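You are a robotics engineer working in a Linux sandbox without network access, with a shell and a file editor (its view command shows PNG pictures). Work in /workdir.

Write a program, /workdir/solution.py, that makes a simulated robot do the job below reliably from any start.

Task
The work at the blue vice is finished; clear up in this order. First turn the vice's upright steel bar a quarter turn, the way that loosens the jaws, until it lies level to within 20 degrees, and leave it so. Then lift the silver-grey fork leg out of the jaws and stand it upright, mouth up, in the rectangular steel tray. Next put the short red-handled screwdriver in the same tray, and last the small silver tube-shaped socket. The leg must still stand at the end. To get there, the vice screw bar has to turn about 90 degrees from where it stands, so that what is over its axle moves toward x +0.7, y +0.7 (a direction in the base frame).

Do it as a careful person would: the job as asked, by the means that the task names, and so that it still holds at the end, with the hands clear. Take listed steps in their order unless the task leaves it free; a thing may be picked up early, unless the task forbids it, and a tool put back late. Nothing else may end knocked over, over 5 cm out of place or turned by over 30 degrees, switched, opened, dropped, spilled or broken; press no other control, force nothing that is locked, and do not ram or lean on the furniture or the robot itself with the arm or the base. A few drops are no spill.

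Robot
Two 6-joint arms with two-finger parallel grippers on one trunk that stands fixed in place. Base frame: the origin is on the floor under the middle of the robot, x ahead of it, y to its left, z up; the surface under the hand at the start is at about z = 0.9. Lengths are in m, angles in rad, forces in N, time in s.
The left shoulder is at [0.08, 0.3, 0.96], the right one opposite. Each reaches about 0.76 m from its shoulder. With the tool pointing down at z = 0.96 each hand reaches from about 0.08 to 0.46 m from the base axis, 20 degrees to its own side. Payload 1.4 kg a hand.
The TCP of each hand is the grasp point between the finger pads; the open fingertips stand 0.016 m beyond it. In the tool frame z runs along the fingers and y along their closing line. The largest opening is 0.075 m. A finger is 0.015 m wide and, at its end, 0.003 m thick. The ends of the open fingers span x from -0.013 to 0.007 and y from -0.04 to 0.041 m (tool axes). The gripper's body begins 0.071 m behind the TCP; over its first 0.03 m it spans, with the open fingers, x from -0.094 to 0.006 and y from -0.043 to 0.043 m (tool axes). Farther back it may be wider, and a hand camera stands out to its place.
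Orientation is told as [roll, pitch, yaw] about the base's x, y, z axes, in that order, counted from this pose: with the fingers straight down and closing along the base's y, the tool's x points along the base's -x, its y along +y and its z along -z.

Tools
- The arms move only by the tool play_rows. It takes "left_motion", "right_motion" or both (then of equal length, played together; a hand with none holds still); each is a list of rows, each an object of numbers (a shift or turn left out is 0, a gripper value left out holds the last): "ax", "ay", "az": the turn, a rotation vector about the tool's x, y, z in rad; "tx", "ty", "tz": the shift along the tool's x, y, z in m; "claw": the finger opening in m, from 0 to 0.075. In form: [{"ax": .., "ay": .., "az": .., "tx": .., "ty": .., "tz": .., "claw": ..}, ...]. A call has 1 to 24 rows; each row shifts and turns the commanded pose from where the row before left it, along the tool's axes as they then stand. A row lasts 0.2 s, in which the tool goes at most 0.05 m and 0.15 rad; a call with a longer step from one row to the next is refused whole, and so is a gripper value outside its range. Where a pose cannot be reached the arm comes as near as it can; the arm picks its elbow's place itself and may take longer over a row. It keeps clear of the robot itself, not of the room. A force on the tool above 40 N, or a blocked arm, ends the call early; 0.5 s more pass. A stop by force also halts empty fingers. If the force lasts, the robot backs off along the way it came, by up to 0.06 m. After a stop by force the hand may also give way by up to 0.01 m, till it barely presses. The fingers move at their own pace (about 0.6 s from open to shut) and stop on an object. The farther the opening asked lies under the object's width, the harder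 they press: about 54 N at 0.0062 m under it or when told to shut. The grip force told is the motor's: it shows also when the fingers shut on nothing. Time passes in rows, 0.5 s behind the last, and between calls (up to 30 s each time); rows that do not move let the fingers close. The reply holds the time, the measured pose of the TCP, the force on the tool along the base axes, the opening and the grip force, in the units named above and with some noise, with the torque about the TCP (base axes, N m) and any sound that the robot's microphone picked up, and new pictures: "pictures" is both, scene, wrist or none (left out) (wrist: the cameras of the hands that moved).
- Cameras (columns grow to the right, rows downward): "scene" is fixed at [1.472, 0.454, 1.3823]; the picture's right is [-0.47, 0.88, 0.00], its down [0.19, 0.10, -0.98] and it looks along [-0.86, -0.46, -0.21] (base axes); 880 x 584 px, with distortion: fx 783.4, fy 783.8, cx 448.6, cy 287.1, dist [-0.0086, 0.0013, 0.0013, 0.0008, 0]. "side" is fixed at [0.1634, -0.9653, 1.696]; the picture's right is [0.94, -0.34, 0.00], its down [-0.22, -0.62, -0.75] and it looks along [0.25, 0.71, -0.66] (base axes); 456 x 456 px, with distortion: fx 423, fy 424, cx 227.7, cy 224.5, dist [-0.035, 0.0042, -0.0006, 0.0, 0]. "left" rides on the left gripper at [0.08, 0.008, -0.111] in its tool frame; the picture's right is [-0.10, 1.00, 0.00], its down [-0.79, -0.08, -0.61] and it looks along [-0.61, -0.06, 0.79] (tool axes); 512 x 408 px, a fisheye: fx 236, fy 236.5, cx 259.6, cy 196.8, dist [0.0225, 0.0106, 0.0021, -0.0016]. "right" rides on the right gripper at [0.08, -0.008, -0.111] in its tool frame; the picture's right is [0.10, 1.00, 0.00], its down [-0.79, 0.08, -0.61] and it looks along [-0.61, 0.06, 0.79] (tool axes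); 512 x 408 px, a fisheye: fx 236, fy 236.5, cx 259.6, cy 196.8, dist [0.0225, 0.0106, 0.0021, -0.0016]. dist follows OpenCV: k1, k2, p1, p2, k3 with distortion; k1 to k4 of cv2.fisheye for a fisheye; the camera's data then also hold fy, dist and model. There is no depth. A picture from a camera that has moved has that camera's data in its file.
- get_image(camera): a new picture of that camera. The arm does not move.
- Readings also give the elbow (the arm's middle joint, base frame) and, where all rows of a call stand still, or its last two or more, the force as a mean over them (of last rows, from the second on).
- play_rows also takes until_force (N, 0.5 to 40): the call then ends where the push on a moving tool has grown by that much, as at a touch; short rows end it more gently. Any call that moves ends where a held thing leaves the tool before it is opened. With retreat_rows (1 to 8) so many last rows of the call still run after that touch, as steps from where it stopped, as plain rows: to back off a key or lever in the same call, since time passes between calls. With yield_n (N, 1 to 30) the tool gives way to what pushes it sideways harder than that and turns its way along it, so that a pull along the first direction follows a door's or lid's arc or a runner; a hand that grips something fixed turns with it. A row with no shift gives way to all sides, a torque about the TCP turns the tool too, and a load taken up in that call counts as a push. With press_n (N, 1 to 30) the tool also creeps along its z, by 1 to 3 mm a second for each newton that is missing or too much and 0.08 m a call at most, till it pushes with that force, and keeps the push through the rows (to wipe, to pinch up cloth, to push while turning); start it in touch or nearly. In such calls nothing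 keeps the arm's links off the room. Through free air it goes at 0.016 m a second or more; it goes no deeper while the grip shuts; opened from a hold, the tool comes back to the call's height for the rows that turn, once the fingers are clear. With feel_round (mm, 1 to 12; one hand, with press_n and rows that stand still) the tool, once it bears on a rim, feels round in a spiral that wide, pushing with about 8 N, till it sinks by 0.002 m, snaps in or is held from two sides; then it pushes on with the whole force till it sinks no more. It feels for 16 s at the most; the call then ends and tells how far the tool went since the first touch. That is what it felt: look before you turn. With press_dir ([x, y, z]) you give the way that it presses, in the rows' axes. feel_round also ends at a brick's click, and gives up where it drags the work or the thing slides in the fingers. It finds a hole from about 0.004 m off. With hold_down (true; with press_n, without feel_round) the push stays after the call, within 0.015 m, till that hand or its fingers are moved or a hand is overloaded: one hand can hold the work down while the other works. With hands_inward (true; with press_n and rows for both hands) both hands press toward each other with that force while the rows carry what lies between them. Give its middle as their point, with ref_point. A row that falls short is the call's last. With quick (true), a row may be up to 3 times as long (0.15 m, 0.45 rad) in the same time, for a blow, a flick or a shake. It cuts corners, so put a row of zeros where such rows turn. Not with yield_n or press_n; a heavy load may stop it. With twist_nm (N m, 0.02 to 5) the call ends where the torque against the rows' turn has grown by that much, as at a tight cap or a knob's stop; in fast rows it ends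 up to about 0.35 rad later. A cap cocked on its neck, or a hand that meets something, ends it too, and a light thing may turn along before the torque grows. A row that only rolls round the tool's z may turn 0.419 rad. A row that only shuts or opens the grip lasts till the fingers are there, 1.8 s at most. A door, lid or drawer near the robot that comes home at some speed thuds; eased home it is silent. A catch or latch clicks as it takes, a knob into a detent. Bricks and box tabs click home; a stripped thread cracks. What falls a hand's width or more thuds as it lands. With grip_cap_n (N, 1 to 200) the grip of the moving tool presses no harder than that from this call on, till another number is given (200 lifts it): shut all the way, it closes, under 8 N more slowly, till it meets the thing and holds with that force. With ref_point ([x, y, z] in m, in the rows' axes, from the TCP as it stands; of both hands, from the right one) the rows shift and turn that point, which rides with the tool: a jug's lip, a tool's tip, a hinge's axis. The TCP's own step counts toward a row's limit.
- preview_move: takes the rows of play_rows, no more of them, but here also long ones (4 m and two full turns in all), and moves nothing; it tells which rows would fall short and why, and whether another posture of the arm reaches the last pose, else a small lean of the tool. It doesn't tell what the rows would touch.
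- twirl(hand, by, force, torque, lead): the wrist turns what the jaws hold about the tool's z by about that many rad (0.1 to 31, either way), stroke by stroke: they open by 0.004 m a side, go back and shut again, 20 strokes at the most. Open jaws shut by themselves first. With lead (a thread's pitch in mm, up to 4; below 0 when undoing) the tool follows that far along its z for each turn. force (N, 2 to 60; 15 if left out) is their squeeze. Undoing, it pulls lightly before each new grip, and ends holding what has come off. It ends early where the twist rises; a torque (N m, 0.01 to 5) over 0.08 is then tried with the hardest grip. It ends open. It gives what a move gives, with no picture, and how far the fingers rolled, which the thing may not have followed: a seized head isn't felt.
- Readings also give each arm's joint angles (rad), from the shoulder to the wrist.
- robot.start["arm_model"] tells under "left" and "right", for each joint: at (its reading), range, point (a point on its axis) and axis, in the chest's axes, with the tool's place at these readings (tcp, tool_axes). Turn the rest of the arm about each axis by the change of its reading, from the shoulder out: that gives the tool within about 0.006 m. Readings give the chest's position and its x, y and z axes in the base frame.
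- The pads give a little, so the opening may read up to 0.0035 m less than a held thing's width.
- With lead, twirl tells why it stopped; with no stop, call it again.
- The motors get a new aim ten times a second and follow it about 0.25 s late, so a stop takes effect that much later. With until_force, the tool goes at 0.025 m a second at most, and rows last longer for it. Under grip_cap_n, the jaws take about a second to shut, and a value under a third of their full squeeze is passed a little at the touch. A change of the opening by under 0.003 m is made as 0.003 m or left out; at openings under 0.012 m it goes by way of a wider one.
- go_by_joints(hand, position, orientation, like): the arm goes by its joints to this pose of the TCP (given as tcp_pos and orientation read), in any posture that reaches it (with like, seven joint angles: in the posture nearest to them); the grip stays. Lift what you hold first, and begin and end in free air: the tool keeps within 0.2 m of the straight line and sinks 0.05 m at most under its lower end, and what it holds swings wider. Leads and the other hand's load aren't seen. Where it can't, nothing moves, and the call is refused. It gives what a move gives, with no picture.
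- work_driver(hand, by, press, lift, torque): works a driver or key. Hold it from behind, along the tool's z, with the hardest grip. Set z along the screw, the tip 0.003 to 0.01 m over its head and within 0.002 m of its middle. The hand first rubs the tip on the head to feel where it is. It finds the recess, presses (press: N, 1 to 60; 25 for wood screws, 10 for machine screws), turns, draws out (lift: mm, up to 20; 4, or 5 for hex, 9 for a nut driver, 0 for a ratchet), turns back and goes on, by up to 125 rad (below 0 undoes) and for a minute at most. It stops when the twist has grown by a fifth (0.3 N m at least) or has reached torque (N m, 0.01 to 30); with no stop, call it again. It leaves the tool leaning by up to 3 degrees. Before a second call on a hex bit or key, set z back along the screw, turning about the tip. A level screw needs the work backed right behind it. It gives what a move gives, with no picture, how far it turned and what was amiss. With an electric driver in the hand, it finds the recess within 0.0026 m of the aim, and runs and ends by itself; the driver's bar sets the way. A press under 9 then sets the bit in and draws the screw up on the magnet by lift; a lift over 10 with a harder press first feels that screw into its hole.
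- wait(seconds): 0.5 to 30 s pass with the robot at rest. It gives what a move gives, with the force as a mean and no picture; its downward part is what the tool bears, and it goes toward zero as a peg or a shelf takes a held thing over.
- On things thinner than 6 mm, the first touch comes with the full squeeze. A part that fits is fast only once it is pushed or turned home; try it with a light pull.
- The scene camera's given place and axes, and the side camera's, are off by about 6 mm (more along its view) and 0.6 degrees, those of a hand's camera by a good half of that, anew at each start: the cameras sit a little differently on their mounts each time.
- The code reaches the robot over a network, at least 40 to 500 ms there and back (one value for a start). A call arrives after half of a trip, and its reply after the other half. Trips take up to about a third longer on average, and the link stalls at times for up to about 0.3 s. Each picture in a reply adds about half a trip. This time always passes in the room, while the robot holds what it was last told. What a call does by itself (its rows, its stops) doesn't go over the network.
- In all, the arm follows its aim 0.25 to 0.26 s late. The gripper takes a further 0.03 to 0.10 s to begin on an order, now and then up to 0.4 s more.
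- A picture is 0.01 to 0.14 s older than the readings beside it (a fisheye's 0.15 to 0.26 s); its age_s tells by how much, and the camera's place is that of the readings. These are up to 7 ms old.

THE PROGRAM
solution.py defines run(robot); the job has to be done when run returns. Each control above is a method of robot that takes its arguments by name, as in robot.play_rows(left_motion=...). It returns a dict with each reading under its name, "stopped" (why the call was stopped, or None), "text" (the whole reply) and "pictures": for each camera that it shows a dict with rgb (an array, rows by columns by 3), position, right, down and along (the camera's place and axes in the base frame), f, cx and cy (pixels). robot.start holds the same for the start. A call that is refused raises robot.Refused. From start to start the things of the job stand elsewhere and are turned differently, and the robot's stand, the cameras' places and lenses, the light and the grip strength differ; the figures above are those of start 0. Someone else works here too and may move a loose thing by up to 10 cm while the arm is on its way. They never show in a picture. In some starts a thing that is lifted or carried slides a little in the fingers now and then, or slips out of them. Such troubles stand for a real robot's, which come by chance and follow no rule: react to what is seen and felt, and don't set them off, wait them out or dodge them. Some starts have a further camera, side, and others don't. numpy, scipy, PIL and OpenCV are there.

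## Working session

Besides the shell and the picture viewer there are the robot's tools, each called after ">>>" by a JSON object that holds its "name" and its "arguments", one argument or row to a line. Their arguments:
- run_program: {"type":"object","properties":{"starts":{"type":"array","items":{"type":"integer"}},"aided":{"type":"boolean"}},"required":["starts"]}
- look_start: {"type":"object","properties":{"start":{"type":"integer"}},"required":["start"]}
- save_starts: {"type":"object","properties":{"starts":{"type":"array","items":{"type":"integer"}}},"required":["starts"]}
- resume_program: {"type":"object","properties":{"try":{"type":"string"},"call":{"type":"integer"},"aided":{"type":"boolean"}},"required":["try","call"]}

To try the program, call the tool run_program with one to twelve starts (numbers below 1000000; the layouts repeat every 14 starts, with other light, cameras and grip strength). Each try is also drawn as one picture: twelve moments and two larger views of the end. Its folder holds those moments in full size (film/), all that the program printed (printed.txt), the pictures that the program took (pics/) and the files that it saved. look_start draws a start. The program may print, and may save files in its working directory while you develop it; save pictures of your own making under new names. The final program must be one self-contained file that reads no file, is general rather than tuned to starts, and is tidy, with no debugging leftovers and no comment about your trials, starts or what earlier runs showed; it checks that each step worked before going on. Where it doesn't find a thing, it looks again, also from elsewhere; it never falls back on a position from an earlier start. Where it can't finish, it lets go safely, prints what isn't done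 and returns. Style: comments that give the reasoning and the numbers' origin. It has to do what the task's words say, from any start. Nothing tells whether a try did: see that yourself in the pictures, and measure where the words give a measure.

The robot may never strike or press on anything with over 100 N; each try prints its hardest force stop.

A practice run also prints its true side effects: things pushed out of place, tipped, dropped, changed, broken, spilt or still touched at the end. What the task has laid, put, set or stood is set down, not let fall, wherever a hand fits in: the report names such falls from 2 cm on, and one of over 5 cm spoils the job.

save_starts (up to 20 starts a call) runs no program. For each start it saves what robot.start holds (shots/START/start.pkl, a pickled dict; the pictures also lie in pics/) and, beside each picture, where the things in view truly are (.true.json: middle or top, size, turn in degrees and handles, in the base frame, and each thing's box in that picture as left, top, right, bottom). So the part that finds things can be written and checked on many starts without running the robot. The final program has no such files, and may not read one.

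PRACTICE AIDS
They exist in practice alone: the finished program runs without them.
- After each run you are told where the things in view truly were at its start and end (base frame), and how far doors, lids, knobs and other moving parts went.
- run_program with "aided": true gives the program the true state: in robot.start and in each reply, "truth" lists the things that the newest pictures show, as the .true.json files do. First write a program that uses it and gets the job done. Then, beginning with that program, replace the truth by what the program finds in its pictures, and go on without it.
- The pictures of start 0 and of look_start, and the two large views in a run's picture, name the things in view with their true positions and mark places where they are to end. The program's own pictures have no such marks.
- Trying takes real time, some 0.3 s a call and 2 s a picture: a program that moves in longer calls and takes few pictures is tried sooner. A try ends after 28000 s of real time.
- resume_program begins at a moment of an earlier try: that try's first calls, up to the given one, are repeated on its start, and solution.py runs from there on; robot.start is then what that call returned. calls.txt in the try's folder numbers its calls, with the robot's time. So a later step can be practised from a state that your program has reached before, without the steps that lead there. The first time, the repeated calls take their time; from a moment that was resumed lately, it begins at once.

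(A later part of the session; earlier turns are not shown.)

>>> {"name": "run_program", "arguments": {
  "starts": [129,143,124,125,126,127,128,130,131,132,133,134],
  "aided": true
}}

```text
start 129: the program ran to its end; ended at 232 s after 108 calls; force stops 0; side effects: none; picture: runs/032_start129/film.png
truly, at the start (base frame, m): vice screw bar middle [0.439, 0.22, 0.946], turned to 2250.0 degrees (shut 0.0, open 200.0); fork leg middle [0.531, 0.22, 1.124], turned 0.0 degrees; small steel tray top [0.683, -0.034, 0.904], turned 172.0 degrees; red screwdriver middle [0.694, -0.403, 0.912], turned -67.0 degrees; small steel tray middle [0.683, -0.034, 0.916], turned 172.0 degrees; 16 mm socket middle [0.668, -0.238, 0.916], turned 26.0 degrees; vice jaw middle [0.514, 0.22, 0.97], slid to 0.0375 (shut 0.0, open 0.08); new oil seal middle [0.22, 0.58, 0.755], turned 0.0 degrees; new oil seal middle [0.17, 0.58, 0.755], turned 0.0 degrees; dust seal middle [0.225, 0.64, 0.756], turned 0.0 degrees; dust seal middle [0.17, 0.64, 0.756], turned 0.0 degrees; oil bottle cap middle [0.51, 0.63, 0.935], turned -20.0 degrees; fork oil bottle middle [0.51, 0.63, 0.845], turned -20.0 degrees; fork cap bolt middle [0.22, 0.695, 0.761], turned 0.0 degrees; left workbench drawer middle [0.745, -0.071, 0.778], slid to 0.0 (shut 0.0, open 0.415)
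truly, at the end (base frame, m): vice screw bar middle [0.438, 0.22, 0.946], turned to 2335.9 degrees (shut 0.0, open 200.0); fork leg middle [0.655, 0.049, 1.066], turned -14.0 degrees; small steel tray top [0.683, -0.034, 0.904], turned 172.0 degrees; red screwdriver middle [0.673, -0.081, 0.915], turned 17.0 degrees; small steel tray middle [0.683, -0.034, 0.916], turned 172.0 degrees; 16 mm socket middle [0.641, -0.05, 0.92], turned 65.0 degrees; vice jaw middle [0.513, 0.22, 0.97], slid to 0.0389 (shut 0.0, open 0.08)
truly, parts that move: vice screw bar turns from 0 (shut) to 200 (open) degrees: 2250 at the start, 2250 to 2335.9 on the way, 2335.9 at the end; vice jaw slides from 0 (shut) to 80 (open) mm: 37.5 at the start, 37.5 to 38.9 on the way, 38.9 at the end; left workbench drawer slides from 0 (shut) to 415 (open) mm: 0 at the start, 0 to 0 on the way, 0 at the end; right workbench drawer slides from 0 (shut) to 415 (open) mm: 0 at the start, 0 to 0 on the way, 0 at the end
(no side)
Done.

start 143: the program ran to its end; ended at 251 s after 107 calls; force stops 0; side effects: none; picture: runs/032_start143/film.png
truly, at the start (base frame, m): vice screw bar middle [0.439, 0.22, 0.946], turned to 2250.0 degrees (shut 0.0, open 200.0); fork leg middle [0.531, 0.22, 1.124], turned 0.0 degrees; small steel tray top [0.683, -0.034, 0.904], turned 172.0 degrees; red screwdriver middle [0.694, -0.403, 0.912], turned -67.0 degrees; small steel tray middle [0.683, -0.034, 0.916], turned 172.0 degrees; 16 mm socket middle [0.668, -0.238, 0.916], turned 26.0 degrees; vice jaw middle [0.514, 0.22, 0.97], slid to 0.0375 (shut 0.0, open 0.08); new oil seal middle [0.22, 0.58, 0.755], turned 0.0 degrees; new oil seal middle [0.17, 0.58, 0.755],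 turned 0.0 degrees; dust seal middle [0.225, 0.64, 0.756], turned 0.0 degrees; dust seal middle [0.17, 0.64, 0.756], turned 0.0 degrees; oil bottle cap middle [0.51, 0.63, 0.935], turned -20.0 degrees; fork oil bottle middle [0.51, 0.63, 0.845], turned -20.0 degrees; fork cap bolt middle [0.22, 0.695, 0.761], turned 0.0 degrees; left workbench drawer middle [0.745, -0.071, 0.778], slid to 0.0 (shut 0.0, open 0.415)
truly, at the end (base frame, m): vice screw bar middle [0.438, 0.22, 0.946], turned to 2335.0 degrees (shut 0.0, open 200.0); fork leg middle [0.648, 0.049, 1.066], turned -14.0 degrees; small steel tray top [0.683, -0.034, 0.904], turned 172.0 degrees; red screwdriver middle [0.669, -0.083, 0.915], turned 11.0 degrees; small steel tray middle [0.683, -0.034, 0.916], turned 172.0 degrees; 16 mm socket middle [0.644, -0.049, 0.92], turned 73.0 degrees; vice jaw middle [0.513, 0.22, 0.97], slid to 0.0389 (shut 0.0, open 0.08)
truly, parts that move: vice screw bar turns from 0 (shut) to 200 (open) degrees: 2250 at the start, 2250 to 2335 on the way, 2335 at the end; vice jaw slides from 0 (shut) to 80 (open) mm: 37.5 at the start, 37.5 to 38.9 on the way, 38.9 at the end; left workbench drawer slides from 0 (shut) to 415 (open) mm: 0 at the start, 0 to 0 on the way, 0 at the end; spare battery release key turns from 0 (shut) to 12 (open) degrees: -0 at the start, -0 to -0 on the way, -0 at the end; right workbench drawer slides from 0 (shut) to 415 (open) mm: 0 at the start, 0 to 0 on the way, 0 at the end
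(no side)
Done.

start 124: the program ran to its end; ended at 309 s after 124 calls; force stops 0; side effects: none; picture: runs/032_start124/film.png
truly, at the start (base frame, m): vice screw bar middle [0.439, 0.27, 0.946], turned to 2250.0 degrees (shut 0.0, open 200.0); fork leg middle [0.531, 0.27, 1.124], turned 0.0 degrees; small steel tray top [0.701, -0.038, 0.904], turned 6.0 degrees; red screwdriver middle [0.667, -0.275, 0.912], turned 107.0 degrees; small steel tray middle [0.701, -0.038, 0.916], turned 6.0 degrees; 16 mm socket middle [0.649, -0.403, 0.916], turned 110.0 degrees; vice jaw middle [0.514, 0.27, 0.97], slid to 0.0375 (shut 0.0, open 0.08); new oil seal middle [0.22, 0.63, 0.755], turned 0.0 degrees; new oil seal middle [0.17, 0.63, 0.755], turned 0.0 degrees; dust seal middle [0.225, 0.69, 0.756], turned 0.0 degrees; dust seal middle [0.17, 0.69, 0.756], turned 0.0 degrees; oil bottle cap middle [0.51, 0.68, 0.935], turned -20.0 degrees; fork oil bottle middle [0.51, 0.68, 0.845], turned -20.0 degrees
truly, at the end (base frame, m): vice screw bar middle [0.438, 0.27, 0.946], turned to 2336.8 degrees (shut 0.0, open 200.0); fork leg middle [0.655, 0.037, 1.066], turned -20.0 degrees; small steel tray top [0.701, -0.038, 0.904], turned 6.0 degrees; red screwdriver middle [0.674, -0.116, 0.915], turned -140.0 degrees; small steel tray middle [0.701, -0.038, 0.916], turned 6.0 degrees; 16 mm socket middle [0.652, -0.074, 0.92], turned 135.0 degrees; vice jaw middle [0.513, 0.27, 0.97], slid to 0.0389 (shut 0.0, open 0.08)
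truly, parts that move: vice screw bar turns from 0 (shut) to 200 (open) degrees: 2250 at the start, 2250 to 2336.8 on the way, 2336.8 at the end; vice jaw slides from 0 (shut) to 80 (open) mm: 37.5 at the start, 37.5 to 38.9 on the way, 38.9 at the end; left workbench drawer slides from 0 (shut) to 415 (open) mm: 0 at the start, 0 to 0 on the way, 0 at the end; spare battery release key turns from 0 (shut) to 12 (open) degrees: -0 at the start, -0 to -0 on the way, -0 at the end; right workbench drawer slides from 0 (shut) to 415 (open) mm: 0 at the start, 0 to 0 on the way, 0 at the end
Done.

start 125: the program ran to its end; ended at 268 s after 123 calls; force stops 1, the hardest at 45 N; side effects: none; picture: runs/032_start125/film.png
truly, at the start (base frame, m): vice screw bar middle [0.389, 0.27, 0.946], turned to 2250.0 degrees (shut 0.0, open 200.0); fork leg middle [0.481, 0.27, 1.124], turned 0.0 degrees; small steel tray top [0.647, 0.049, 0.904], turned 72.0 degrees; red screwdriver middle [0.665, -0.255, 0.912], turned 34.0 degrees; small steel tray middle [0.647, 0.049, 0.916], turned 72.0 degrees; 16 mm socket middle [0.553, -0.339, 0.916], turned 152.0 degrees; vice jaw middle [0.464, 0.27, 0.97], slid to 0.0375 (shut 0.0, open 0.08); oil bottle cap middle [0.46, 0.68, 0.935], turned -20.0 degrees; fork oil bottle middle [0.46, 0.68, 0.845], turned -20.0 degrees; new oil seal middle [0.17, 0.63, 0.755], turned 0.0 degrees; open grease tub middle [0.58, 0.68, 0.768], turned 0.0 degrees; new oil seal middle [0.12, 0.63, 0.755], turned 0.0 degrees; dust seal middle [0.175, 0.69, 0.756], turned 0.0 degrees; dust seal middle [0.12, 0.69, 0.756], turned 0.0 degrees; fork cap bolt middle [0.17, 0.745, 0.761], turned 0.0 degrees; left workbench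 drawer middle [0.695, -0.021, 0.778], slid to 0.0 (shut 0.0, open 0.415)
truly, at the end (base frame, m): vice screw bar middle [0.388, 0.27, 0.946], turned to 2334.8 degrees (shut 0.0, open 200.0); fork leg middle [0.709, 0.073, 1.066], turned -15.0 degrees; small steel tray top [0.647, 0.049, 0.904], turned 72.0 degrees; red screwdriver middle [0.595, 0.064, 0.915], turned 40.0 degrees; small steel tray middle [0.647, 0.049, 0.916], turned 72.0 degrees; 16 mm socket middle [0.63, 0.017, 0.92], turned -165.0 degrees; vice jaw middle [0.463, 0.27, 0.97], slid to 0.0389 (shut 0.0, open 0.08)
truly, parts that move: vice screw bar turns from 0 (shut) to 200 (open) degrees: 2250 at the start, 2250 to 2334.8 on the way, 2334.8 at the end; vice jaw slides from 0 (shut) to 80 (open) mm: 37.5 at the start, 37.5 to 38.9 on the way, 38.9 at the end; left workbench drawer slides from 0 (shut) to 415 (open) mm: 0 at the start, 0 to 0 on the way, 0 at the end; degreaser bottle trigger turns from 0 (shut) to 20 (open) degrees: -0 at the start, -0 to -0 on the way, -0 at the end; spare battery release key turns from 0 (shut) to 12 (open) degrees: -0 at the start, -0 to -0 on the way, -0 at the end; right workbench drawer slides from 0 (shut) to 415 (open) mm: 0 at the start, 0 to 0 on the way, 0 at the end
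(no side)
Done.

start 126: the program ran to its end; ended at 363 s after 148 calls; force stops 0; side effects: none; picture: runs/032_start126/film.png
truly, at the start (base frame, m): vice screw bar middle [0.502, -0.049, 0.946], turned to 2250.0 degrees (shut 0.0, open 200.0); fork leg middle [0.566, -0.114, 1.124], turned -45.0 degrees; small steel tray top [0.518, -0.366, 0.904], turned 83.0 degrees; red screwdriver middle [0.394, -0.617, 0.912], turned -89.0 degrees; small steel tray middle [0.518, -0.366, 0.916], turned 83.0 degrees; 16 mm socket middle [0.31, -0.533, 0.916], turned -96.0 degrees; spare battery middle [0.495, -0.707, 0.97], turned -135.0 degrees; spare battery release key middle [0.457, -0.745, 0.959], turned to -0.0 degrees (shut 0.0, open 12.0); battery charger middle [0.495, -0.707, 0.926], turned -135.0 degrees; left workbench drawer middle [0.512, -0.471, 0.778], slid to 0.0 (shut 0.0, open 0.415); new oil seal middle [0.566, 0.396, 0.755], turned -45.0 degrees; new oil seal middle [0.601, 0.361, 0.755], turned -45.0 degrees; dust seal middle [0.608, 0.438, 0.756], turned -45.0 degrees
truly, at the end (base frame, m): vice screw bar middle [0.501, -0.048, 0.946], turned to 2329.4 degrees (shut 0.0, open 200.0); fork leg middle [0.599, -0.336, 1.066], turned -69.0 degrees; small steel tray top [0.518, -0.366, 0.904], turned 83.0 degrees; red screwdriver middle [0.486, -0.368, 0.915], turned -15.0 degrees; small steel tray middle [0.518, -0.366, 0.916], turned 83.0 degrees; 16 mm socket middle [0.472, -0.4, 0.92], turned -128.0 degrees; vice jaw middle [0.553, -0.101, 0.97], slid to 0.0388 (shut 0.0, open 0.08); left workbench drawer middle [0.512, -0.471, 0.778], slid to 0.0 (shut 0.0, open 0.415)
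truly, parts that move: vice screw bar turns from 0 (shut) to 200 (open) degrees: 2250 at the start, 2250 to 2329.4 on the way, 2329.4 at the end; spare battery release key turns from 0 (shut) to 12 (open) degrees: -0 at the start, -0 to -0 on the way, -0 at the end; left workbench drawer slides from 0 (shut) to 415 (open) mm: 0 at the start, 0 to 0 on the way, 0 at the end; vice jaw slides from 0 (shut) to 80 (open) mm: 37.5 at the start, 37.5 to 38.8 on the way, 38.8 at the end
Done.

start 127: the program ran to its end; ended at 286 s after 141 calls; force stops 0; side effects: none; picture: runs/032_start127/film.png
truly, at the start (base frame, m): vice screw bar middle [0.389, 0.27, 0.946], turned to 2250.0 degrees (shut 0.0, open 200.0); fork leg middle [0.481, 0.27, 1.124], turned 0.0 degrees; small steel tray top [0.64, 0.041, 0.904], turned 75.0 degrees; red screwdriver middle [0.674, -0.192, 0.912], turned -13.0 degrees; small steel tray middle [0.64, 0.041, 0.916], turned 75.0 degrees; 16 mm socket middle [0.62, -0.381, 0.916], turned 118.0 degrees; vice jaw middle [0.464, 0.27, 0.97], slid to 0.0375 (shut 0.0, open 0.08); oil bottle cap middle [0.46, 0.68, 0.935], turned -20.0 degrees; fork oil bottle middle [0.46, 0.68, 0.845], turned -20.0 degrees; new oil seal middle [0.17, 0.63, 0.755], turned 0.0 degrees; open grease tub middle [0.58, 0.68, 0.768], turned 0.0 degrees; new oil seal middle [0.12, 0.63, 0.755], turned 0.0 degrees; dust seal middle [0.175, 0.69, 0.756], turned 0.0 degrees; dust seal middle [0.12, 0.69, 0.756], turned 0.0 degrees; fork cap bolt middle [0.17, 0.745, 0.761], turned 0.0 degrees; left workbench drawer middle [0.695, -0.021, 0.778], slid to 0.0 (shut 0.0, open 0.415)
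truly, at the end (base frame, m): vice screw bar middle [0.388, 0.27, 0.946], turned to 2335.6 degrees (shut 0.0, open 200.0); fork leg middle [0.697, 0.067, 1.066], turned -16.0 degrees; small steel tray top [0.64, 0.041, 0.904], turned 75.0 degrees; red screwdriver middle [0.592, 0.051, 0.915], turned 41.0 degrees; small steel tray middle [0.64, 0.041, 0.916], turned 75.0 degrees; 16 mm socket middle [0.625, 0.003, 0.92], turned 160.0 degrees; vice jaw middle [0.463, 0.27, 0.97], slid to 0.0389 (shut 0.0, open 0.08)
truly, parts that move: vice screw bar turns from 0 (shut) to 200 (open) degrees: 2250 at the start, 2250 to 2335.6 on the way, 2335.6 at the end; vice jaw slides from 0 (shut) to 80 (open) mm: 37.5 at the start, 37.5 to 38.9 on the way, 38.9 at the end; left workbench drawer slides from 0 (shut) to 415 (open) mm: 0 at the start, 0 to 0 on the way, 0 at the end; right workbench drawer slides from 0 (shut) to 415 (open) mm: 0 at the start, 0 to 0 on the way, 0 at the end; bottom tool chest drawer slides from 0 (shut) to 215 (open) mm: 0 at the start, 0 to 0 on the way, 0 at the end
Done.

start 128: the program ran to its end; ended at 319 s after 131 calls; force stops 0; side effects: none; picture: runs/032_start128/film.png
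truly, at the start (base frame, m): vice screw bar middle [0.431, -0.049, 0.946], turned to 2250.0 degrees (shut 0.0, open 200.0); fork leg middle [0.496, -0.114, 1.124], turned -45.0 degrees; small steel tray top [0.486, -0.392, 0.904], turned 28.0 degrees; red screwdriver middle [0.319, -0.563, 0.912], turned -19.0 degrees; small steel tray middle [0.486, -0.392, 0.916], turned 28.0 degrees; 16 mm socket middle [0.163, -0.694, 0.916], turned 70.0 degrees; spare battery middle [0.424, -0.707, 0.97], turned -135.0 degrees; battery charger middle [0.424, -0.707, 0.926], turned -135.0 degrees; spare battery release key middle [0.386, -0.745, 0.959], turned to -0.0 degrees (shut 0.0, open 12.0); left workbench drawer middle [0.442, -0.471, 0.778], slid to 0.0 (shut 0.0, open 0.415); new oil seal middle [0.495, 0.396, 0.755], turned -45.0 degrees; new oil seal middle [0.53, 0.361, 0.755], turned -45.0 degrees; dust seal middle [0.537, 0.438, 0.756], turned -45.0 degrees; dust seal middle [0.576, 0.4, 0.756], turned -45.0 degrees; fork cap bolt middle [0.576, 0.477, 0.761], turned -45.0 degrees; fork cap bolt middle [0.612, 0.442, 0.761], turned -45.0 degrees
truly, at the end (base frame, m): vice screw bar middle [0.43, -0.048, 0.946], turned to 2336.1 degrees (shut 0.0, open 200.0); fork leg middle [0.554, -0.44, 1.066], turned -84.0 degrees; small steel tray top [0.486, -0.392, 0.904], turned 28.0 degrees; red screwdriver middle [0.456, -0.361, 0.915], turned -68.0 degrees; small steel tray middle [0.486, -0.392, 0.916], turned 28.0 degrees; 16 mm socket middle [0.494, -0.324, 0.92], turned 169.0 degrees; vice jaw middle [0.483, -0.101, 0.97], slid to 0.0389 (shut 0.0, open 0.08); left workbench drawer middle [0.442, -0.471, 0.778], slid to 0.0 (shut 0.0, open 0.415); spare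 battery middle [0.424, -0.707, 0.97], turned -135.0 degrees; battery charger middle [0.424, -0.707, 0.926], turned -135.0 degrees
truly, parts that move: vice screw bar turns from 0 (shut) to 200 (open) degrees: 2250 at the start, 2250 to 2336.1 on the way, 2336.1 at the end; spare battery release key turns from 0 (shut) to 12 (open) degrees: -0 at the start, -0 to -0 on the way, -0 at the end; left workbench drawer slides from 0 (shut) to 415 (open) mm: 0 at the start, 0 to 0 on the way, 0 at the end; vice jaw slides from 0 (shut) to 80 (open) mm: 37.5 at the start, 37.5 to 38.9 on the way, 38.9 at the end; right workbench drawer slides from 0 (shut) to 415 (open) mm: 0 at the start, 0 to 0 on the way, 0 at the end; bottom tool chest drawer slides from 0 (shut) to 215 (open) mm: 0 at the start, 0 to 0 on the way, 0 at the end
Done.

start 130: the program ran to its end; ended at 290 s after 139 calls; force stops 0; side effects: none; picture: runs/032_start130/film.png
truly, at the start (base frame, m): vice screw bar middle [0.389, 0.27, 0.946], turned to 2250.0 degrees (shut 0.0, open 200.0); fork leg middle [0.481, 0.27, 1.124], turned 0.0 degrees; small steel tray top [0.662, 0.03, 0.904], turned -107.0 degrees; red screwdriver middle [0.557, -0.359, 0.912], turned -50.0 degrees; small steel tray middle [0.662, 0.03, 0.916], turned -107.0 degrees; 16 mm socket middle [0.559, -0.233, 0.916], turned -97.0 degrees; vice jaw middle [0.464, 0.27, 0.97], slid to 0.0375 (shut 0.0, open 0.08); oil bottle cap middle [0.46, 0.68, 0.935], turned -20.0 degrees; fork oil bottle middle [0.46, 0.68, 0.845], turned -20.0 degrees; new oil seal middle [0.17, 0.63, 0.755], turned 0.0 degrees; open grease tub middle [0.58, 0.68, 0.768], turned 0.0 degrees; new oil seal middle [0.12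, 0.63, 0.755], turned 0.0 degrees; dust seal middle [0.175, 0.69, 0.756], turned 0.0 degrees; dust seal middle [0.12, 0.69, 0.756], turned 0.0 degrees; fork cap bolt middle [0.17, 0.745, 0.761], turned 0.0 degrees; left workbench drawer middle [0.695, -0.021, 0.778], slid to 0.0 (shut 0.0, open 0.415)
truly, at the end (base frame, m): vice screw bar middle [0.388, 0.27, 0.946], turned to 2337.8 degrees (shut 0.0, open 200.0); fork leg middle [0.696, 0.061, 1.066], turned -17.0 degrees; small steel tray top [0.662, 0.03, 0.904], turned -107.0 degrees; red screwdriver middle [0.598, 0.042, 0.915], turned 51.0 degrees; small steel tray middle [0.662, 0.03, 0.916], turned -107.0 degrees; 16 mm socket middle [0.634, -0.003, 0.92], turned -62.0 degrees; vice jaw middle [0.463, 0.27, 0.97], slid to 0.039 (shut 0.0, open 0.08)
truly, parts that move: vice screw bar turns from 0 (shut) to 200 (open) degrees: 2250 at the start, 2250 to 2337.8 on the way, 2337.8 at the end; vice jaw slides from 0 (shut) to 80 (open) mm: 37.5 at the start, 37.5 to 39 on the way, 39 at the end; left workbench drawer slides from 0 (shut) to 415 (open) mm: 0 at the start, 0 to 0 on the way, 0 at the end; spare battery release key turns from 0 (shut) to 12 (open) degrees: -0 at the start, -0 to -0 on the way, -0 at the end; right workbench drawer slides from 0 (shut) to 415 (open) mm: 0 at the start, 0 to 0 on the way, 0 at the end
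Done.

start 131: the program ran to its end; ended at 253 s after 122 calls; force stops 0; side effects: none; picture: runs/032_start131/film.png
truly, at the start (base frame, m): vice screw bar middle [0.389, 0.27, 0.946], turned to 2250.0 degrees (shut 0.0, open 200.0); fork leg middle [0.481, 0.27, 1.124], turned 0.0 degrees; small steel tray top [0.611, 0.041, 0.904], turned -80.0 degrees; red screwdriver middle [0.605, -0.307, 0.912], turned 165.0 degrees; small steel tray middle [0.611, 0.041, 0.916], turned -80.0 degrees; 16 mm socket middle [0.518, -0.316, 0.916], turned 172.0 degrees; vice jaw middle [0.464, 0.27, 0.97], slid to 0.0375 (shut 0.0, open 0.08); oil bottle cap middle [0.46, 0.68, 0.935], turned -20.0 degrees; fork oil bottle middle [0.46, 0.68, 0.845], turned -20.0 degrees; new oil seal middle [0.17, 0.63, 0.755], turned 0.0 degrees; open grease tub middle [0.58, 0.68, 0.768], turned 0.0 degrees; new oil seal middle [0.12, 0.63, 0.755], turned 0.0 degrees; dust seal middle [0.175, 0.69, 0.756], turned 0.0 degrees; dust seal middle [0.12, 0.69, 0.756], turned 0.0 degrees; fork cap bolt middle [0.17, 0.745, 0.761], turned 0.0 degrees; left workbench drawer middle [0.695, -0.021, 0.778], slid to 0.0 (shut 0.0, open 0.415)
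truly, at the end (base frame, m): vice screw bar middle [0.388, 0.27, 0.946], turned to 2334.9 degrees (shut 0.0, open 200.0); fork leg middle [0.68, 0.091, 1.066], turned -14.0 degrees; small steel tray top [0.611, 0.041, 0.904], turned -80.0 degrees; red screwdriver middle [0.558, 0.017, 0.915], turned -155.0 degrees; small steel tray middle [0.611, 0.041, 0.916], turned -80.0 degrees; 16 mm socket middle [0.529, 0.06, 0.92], turned -155.0 degrees; vice jaw middle [0.463, 0.27, 0.97], slid to 0.0389 (shut 0.0, open 0.08)
truly, parts that move: vice screw bar turns from 0 (shut) to 200 (open) degrees: 2250 at the start, 2250 to 2334.9 on the way, 2334.9 at the end; vice jaw slides from 0 (shut) to 80 (open) mm: 37.5 at the start, 37.5 to 38.9 on the way, 38.9 at the end; left workbench drawer slides from 0 (shut) to 415 (open) mm: 0 at the start, 0 to 0 on the way, 0 at the end; spare battery release key turns from 0 (shut) to 12 (open) degrees: -0 at the start, -0 to -0 on the way, -0 at the end; right workbench drawer slides from 0 (shut) to 415 (open) mm: 0 at the start, 0 to 0 on the way, 0 at the end
Done.

start 132: the program ran to its end; ended at 241 s after 110 calls; force stops 0; side effects: none; picture: runs/032_start132/film.png
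truly, at the start (base frame, m): vice screw bar middle [0.389, 0.27, 0.946], turned to 2250.0 degrees (shut 0.0, open 200.0); fork leg middle [0.481, 0.27, 1.124], turned 0.0 degrees; small steel tray top [0.625, 0.085, 0.904], turned -81.0 degrees; red screwdriver middle [0.623, -0.208, 0.912], turned 136.0 degrees; small steel tray middle [0.625, 0.085, 0.916], turned -81.0 degrees; 16 mm socket middle [0.54, -0.272, 0.916], turned 105.0 degrees; vice jaw middle [0.464, 0.27, 0.97], slid to 0.0375 (shut 0.0, open 0.08); oil bottle cap middle [0.46, 0.68, 0.935], turned -20.0 degrees; fork oil bottle middle [0.46, 0.68, 0.845], turned -20.0 degrees; new oil seal middle [0.17, 0.63, 0.755], turned 0.0 degrees; open grease tub middle [0.58, 0.68, 0.768], turned 0.0 degrees; new oil seal middle [0.12, 0.63, 0.755], turned 0.0 degrees; dust seal middle [0.175, 0.69, 0.756], turned 0.0 degrees; fork cap bolt middle [0.17, 0.745, 0.761], turned 0.0 degrees; left workbench drawer middle [0.695, -0.021, 0.778], slid to 0.0 (shut 0.0, open 0.415); degreaser bottle trigger middle [0.693, 0.68, 0.975], turned to -0.0 degrees (shut 0.0, open 20.0)
truly, at the end (base frame, m): vice screw bar middle [0.388, 0.27, 0.946], turned to 2334.8 degrees (shut 0.0, open 200.0); fork leg middle [0.692, 0.134, 1.066], turned -11.0 degrees; small steel tray top [0.625, 0.085, 0.904], turned -81.0 degrees; red screwdriver middle [0.566, 0.036, 0.915], turned -136.0 degrees; small steel tray middle [0.625, 0.085, 0.916], turned -81.0 degrees; 16 mm socket middle [0.536, 0.108, 0.92], turned 129.0 degrees; vice jaw middle [0.463, 0.27, 0.97], slid to 0.0389 (shut 0.0, open 0.08)
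truly, parts that move: vice screw bar turns from 0 (shut) to 200 (open) degrees: 2250 at the start, 2250 to 2334.8 on the way, 2334.8 at the end; vice jaw slides from 0 (shut) to 80 (open) mm: 37.5 at the start, 37.5 to 38.9 on the way, 38.9 at the end; left workbench drawer slides from 0 (shut) to 415 (open) mm: 0 at the start, 0 to 0 on the way, 0 at the end; degreaser bottle trigger turns from 0 (shut) to 20 (open) degrees: -0 at the start, -0 to -0 on the way, -0 at the end; right workbench drawer slides from 0 (shut) to 415 (open) mm: 0 at the start, 0 to 0 on the way, 0 at the end
(no side)
Done.

start 133: the program ran to its end; ended at 311 s after 142 calls; force stops 0; side effects: none; picture: runs/032_start133/film.png
truly, at the start (base frame, m): vice screw bar middle [0.389, 0.27, 0.946], turned to 2250.0 degrees (shut 0.0, open 200.0); fork leg middle [0.481, 0.27, 1.124], turned 0.0 degrees; small steel tray top [0.624, 0.043, 0.904], turned 73.0 degrees; red screwdriver middle [0.642, -0.218, 0.912], turned 140.0 degrees; small steel tray middle [0.624, 0.043, 0.916], turned 73.0 degrees; 16 mm socket middle [0.525, -0.402, 0.916], turned 172.0 degrees; vice jaw middle [0.464, 0.27, 0.97], slid to 0.0375 (shut 0.0, open 0.08); oil bottle cap middle [0.46, 0.68, 0.935], turned -20.0 degrees; fork oil bottle middle [0.46, 0.68, 0.845], turned -20.0 degrees; new oil seal middle [0.17, 0.63, 0.755], turned 0.0 degrees; open grease tub middle [0.58, 0.68, 0.768], turned 0.0 degrees; dust seal middle [0.175, 0.69, 0.756], turned 0.0 degrees; fork cap bolt middle [0.17, 0.745, 0.761], turned 0.0 degrees; left workbench drawer middle [0.695, -0.021, 0.778], slid to 0.0 (shut 0.0, open 0.415); degreaser bottle trigger middle [0.693, 0.68, 0.975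], turned to -0.0 degrees (shut 0.0, open 20.0); wire brush middle [0.695, -0.591, 0.92], turned 0.0 degrees
truly, at the end (base frame, m): vice screw bar middle [0.388, 0.27, 0.946], turned to 2335.6 degrees (shut 0.0, open 200.0); fork leg middle [0.71, 0.061, 1.066], turned -17.0 degrees; small steel tray top [0.624, 0.043, 0.904], turned 73.0 degrees; red screwdriver middle [0.554, 0.035, 0.915], turned -150.0 degrees; small steel tray middle [0.624, 0.043, 0.916], turned 73.0 degrees; 16 mm socket middle [0.626, 0.004, 0.92], turned -137.0 degrees; vice jaw middle [0.463, 0.27, 0.97], slid to 0.0389 (shut 0.0, open 0.08)
truly, parts that move: vice screw bar turns from 0 (shut) to 200 (open) degrees: 2250 at the start, 2250 to 2335.6 on the way, 2335.6 at the end; vice jaw slides from 0 (shut) to 80 (open) mm: 37.5 at the start, 37.5 to 38.9 on the way, 38.9 at the end; left workbench drawer slides from 0 (shut) to 415 (open) mm: 0 at the start, 0 to 0 on the way, 0 at the end; degreaser bottle trigger turns from 0 (shut) to 20 (open) degrees: -0 at the start, -0 to -0 on the way, -0 at the end; spare battery release key turns from 0 (shut) to 12 (open) degrees: -0 at the start, -0 to -0 on the way, -0 at the end; right workbench drawer slides from 0 (shut) to 415 (open) mm: 0 at the start, 0 to 0 on the way, 0 at the end
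Done.

start 134: the program ran to its end; ended at 247 s after 123 calls; force stops 0; side effects: none; picture: runs/032_start134/film.png
truly, at the start (base frame, m): vice screw bar middle [0.439, 0.22, 0.946], turned to 2250.0 degrees (shut 0.0, open 200.0); fork leg middle [0.531, 0.22, 1.124], turned 0.0 degrees; small steel tray top [0.683, 0.017, 0.904], turned -86.0 degrees; red screwdriver middle [0.716, -0.257, 0.912], turned 5.0 degrees; small steel tray middle [0.683, 0.017, 0.916], turned -86.0 degrees; 16 mm socket middle [0.677, -0.415, 0.916], turned -61.0 degrees; vice jaw middle [0.514, 0.22, 0.97], slid to 0.0375 (shut 0.0, open 0.08); new oil seal middle [0.22, 0.58, 0.755], turned 0.0 degrees; new oil seal middle [0.17, 0.58, 0.755], turned 0.0 degrees; dust seal middle [0.225, 0.64, 0.756], turned 0.0 degrees; dust seal middle [0.17, 0.64, 0.756], turned 0.0 degrees; oil bottle cap middle [0.51, 0.63, 0.935], turned -20.0 degrees; fork oil bottle middle [0.51, 0.63, 0.845], turned -20.0 degrees; fork cap bolt middle [0.22, 0.695, 0.761], turned 0.0 degrees; left workbench drawer middle [0.745, -0.071, 0.778], slid to 0.0 (shut 0.0, open 0.415)
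truly, at the end (base frame, m): vice screw bar middle [0.438, 0.22, 0.946], turned to 2336.5 degrees (shut 0.0, open 200.0); fork leg middle [0.689, 0.053, 1.066], turned -13.0 degrees; small steel tray top [0.683, 0.017, 0.904], turned -86.0 degrees; red screwdriver middle [0.631, 0.0, 0.915], turned 5.0 degrees; small steel tray middle [0.683, 0.017, 0.916], turned -86.0 degrees; 16 mm socket middle [0.6, 0.046, 0.92], turned -39.0 degrees; vice jaw middle [0.513, 0.22, 0.97], slid to 0.0389 (shut 0.0, open 0.08)
truly, parts that move: vice screw bar turns from 0 (shut) to 200 (open) degrees: 2250 at the start, 2250 to 2336.5 on the way, 2336.5 at the end; vice jaw slides from 0 (shut) to 80 (open) mm: 37.5 at the start, 37.5 to 38.9 on the way, 38.9 at the end; left workbench drawer slides from 0 (shut) to 415 (open) mm: 0 at the start, 0 to 0 on the way, 0 at the end; spare battery release key turns from 0 (shut) to 12 (open) degrees: -0 at the start, -0 to -0 on the way, -0 at the end; right workbench drawer slides from 0 (shut) to 415 (open) mm: 0 at the start, 0 to 0 on the way, 0 at the end
Done.
```

```bash
cd /workdir && python summ.py 032 | tail -40; grep -n STOP runs/032_start125/dbg.txt; wc -l src/*.py
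```

```text
032_start124 124 Done. | 79 scre moved 27 in travel<watch to [ 674 -116]; 114 sock moved 21 in travel<watch to [652 -74]
032_start125 123 (no side)
Done. | 14 loosen_vice STOP the force on the tool ; 85 scre moved 20 in travel<watch to [595  64]; 115 sock moved 21 in travel<watch to [630  17]
032_start126 148 Done. | 67 scre moved 78 in settle<take to [ 463 -580]; 107 scre moved 20 in travel<watch to [ 486 -368]; 138 sock moved 17 in travel<watch to [ 472 -400]
032_start127 141 Done. | 37 leglag (0, -1, -15); 37 leglean 2; 40 leglean 2; 78 scre moved 21 in travel<watch to [592  51]; 90 sock moved 92 in settle<take to [ 710 -363]; 131 sock moved 23 in travel<watch to [625   3]
032_start128 131 Done. | 89 scre moved 17 in travel<watch to [ 456 -361]; 111 sock slid z5 tilt0; 114 sock slid z6 tilt0; 121 sock moved 21 in travel<watch to [ 494 -324]
032_start129 108 (no side)
Done. | 72 scre moved 21 in travel<watch to [676 -80]; 100 sock moved 22 in travel<watch to [641 -50]
032_start130 139 Done. | 56 scre moved 78 in settle<take to [ 587 -431]; 96 scre moved 20 in travel<watch to [598  42]; 129 sock moved 21 in travel<watch to [634  -3]
032_start131 122 Done. | 78 scre moved 20 in travel<watch to [558  17]; 112 sock moved 17 in travel<watch to [529  60]
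032_start132 110 (no side)
Done. | 71 scre moved 19 in travel<watch to [566  36]; 102 sock moved 17 in travel<watch to [536 108]
032_start133 142 Done. | 57 scre moved 105 in settle<take to [ 589 -309]; 97 scre moved 24 in travel<watch to [554  35]; 132 sock moved 25 in travel<watch to [626   4]
032_start134 123 Done. | 78 scre moved 20 in travel<watch to [631   0]; 113 sock moved 18 in travel<watch to [600  46]
032_start143 107 (no side)
Done. | 71 scre moved 24 in travel<watch to [672 -81]; 99 sock moved 21 in travel<watch to [644 -49]
24: 14 l loosen_vice n14 true (387,310,988) lag (11,31,-46) [6.5 2.4 5.4] w0.0 el2.32 STOP stopped in row 14 (left hand): the force on the tool passed its limit at 45 N (the readings are from after the stop); the commanded pose is now the measured one {'stops so far': '1, the hardest at 45 N', 'stopped in row 14 (left hand)': 'the force on the tool passed its limit at 45 N (the readings are from after the stop); the commanded pose is now the measured one'}
  276 src/a_geometry.py
  178 src/b_vision.py
  159 src/c_arm.py
  265 src/d_sight.py
  144 src/e_motion.py
  126 src/f_job.py
   51 src/g_bar.py
  150 src/h_leg.py
  306 src/i_small.py
   38 src/j_run.py
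 1693 total
```

```bash
cd /workdir; ls runs | tail -30
```

```text
025_start49
026_start49
027_start112
027_start113
027_start114
027_start115
027_start116
027_start117
027_start118
027_start119
027_start120
027_start121
027_start122
027_start123
028_start115
029_start115
030_start115
031_start115
032_start124
032_start125
032_start126
032_start127
032_start128
032_start129
032_start130
032_start131
032_start132
032_start133
032_start134
032_start143
```

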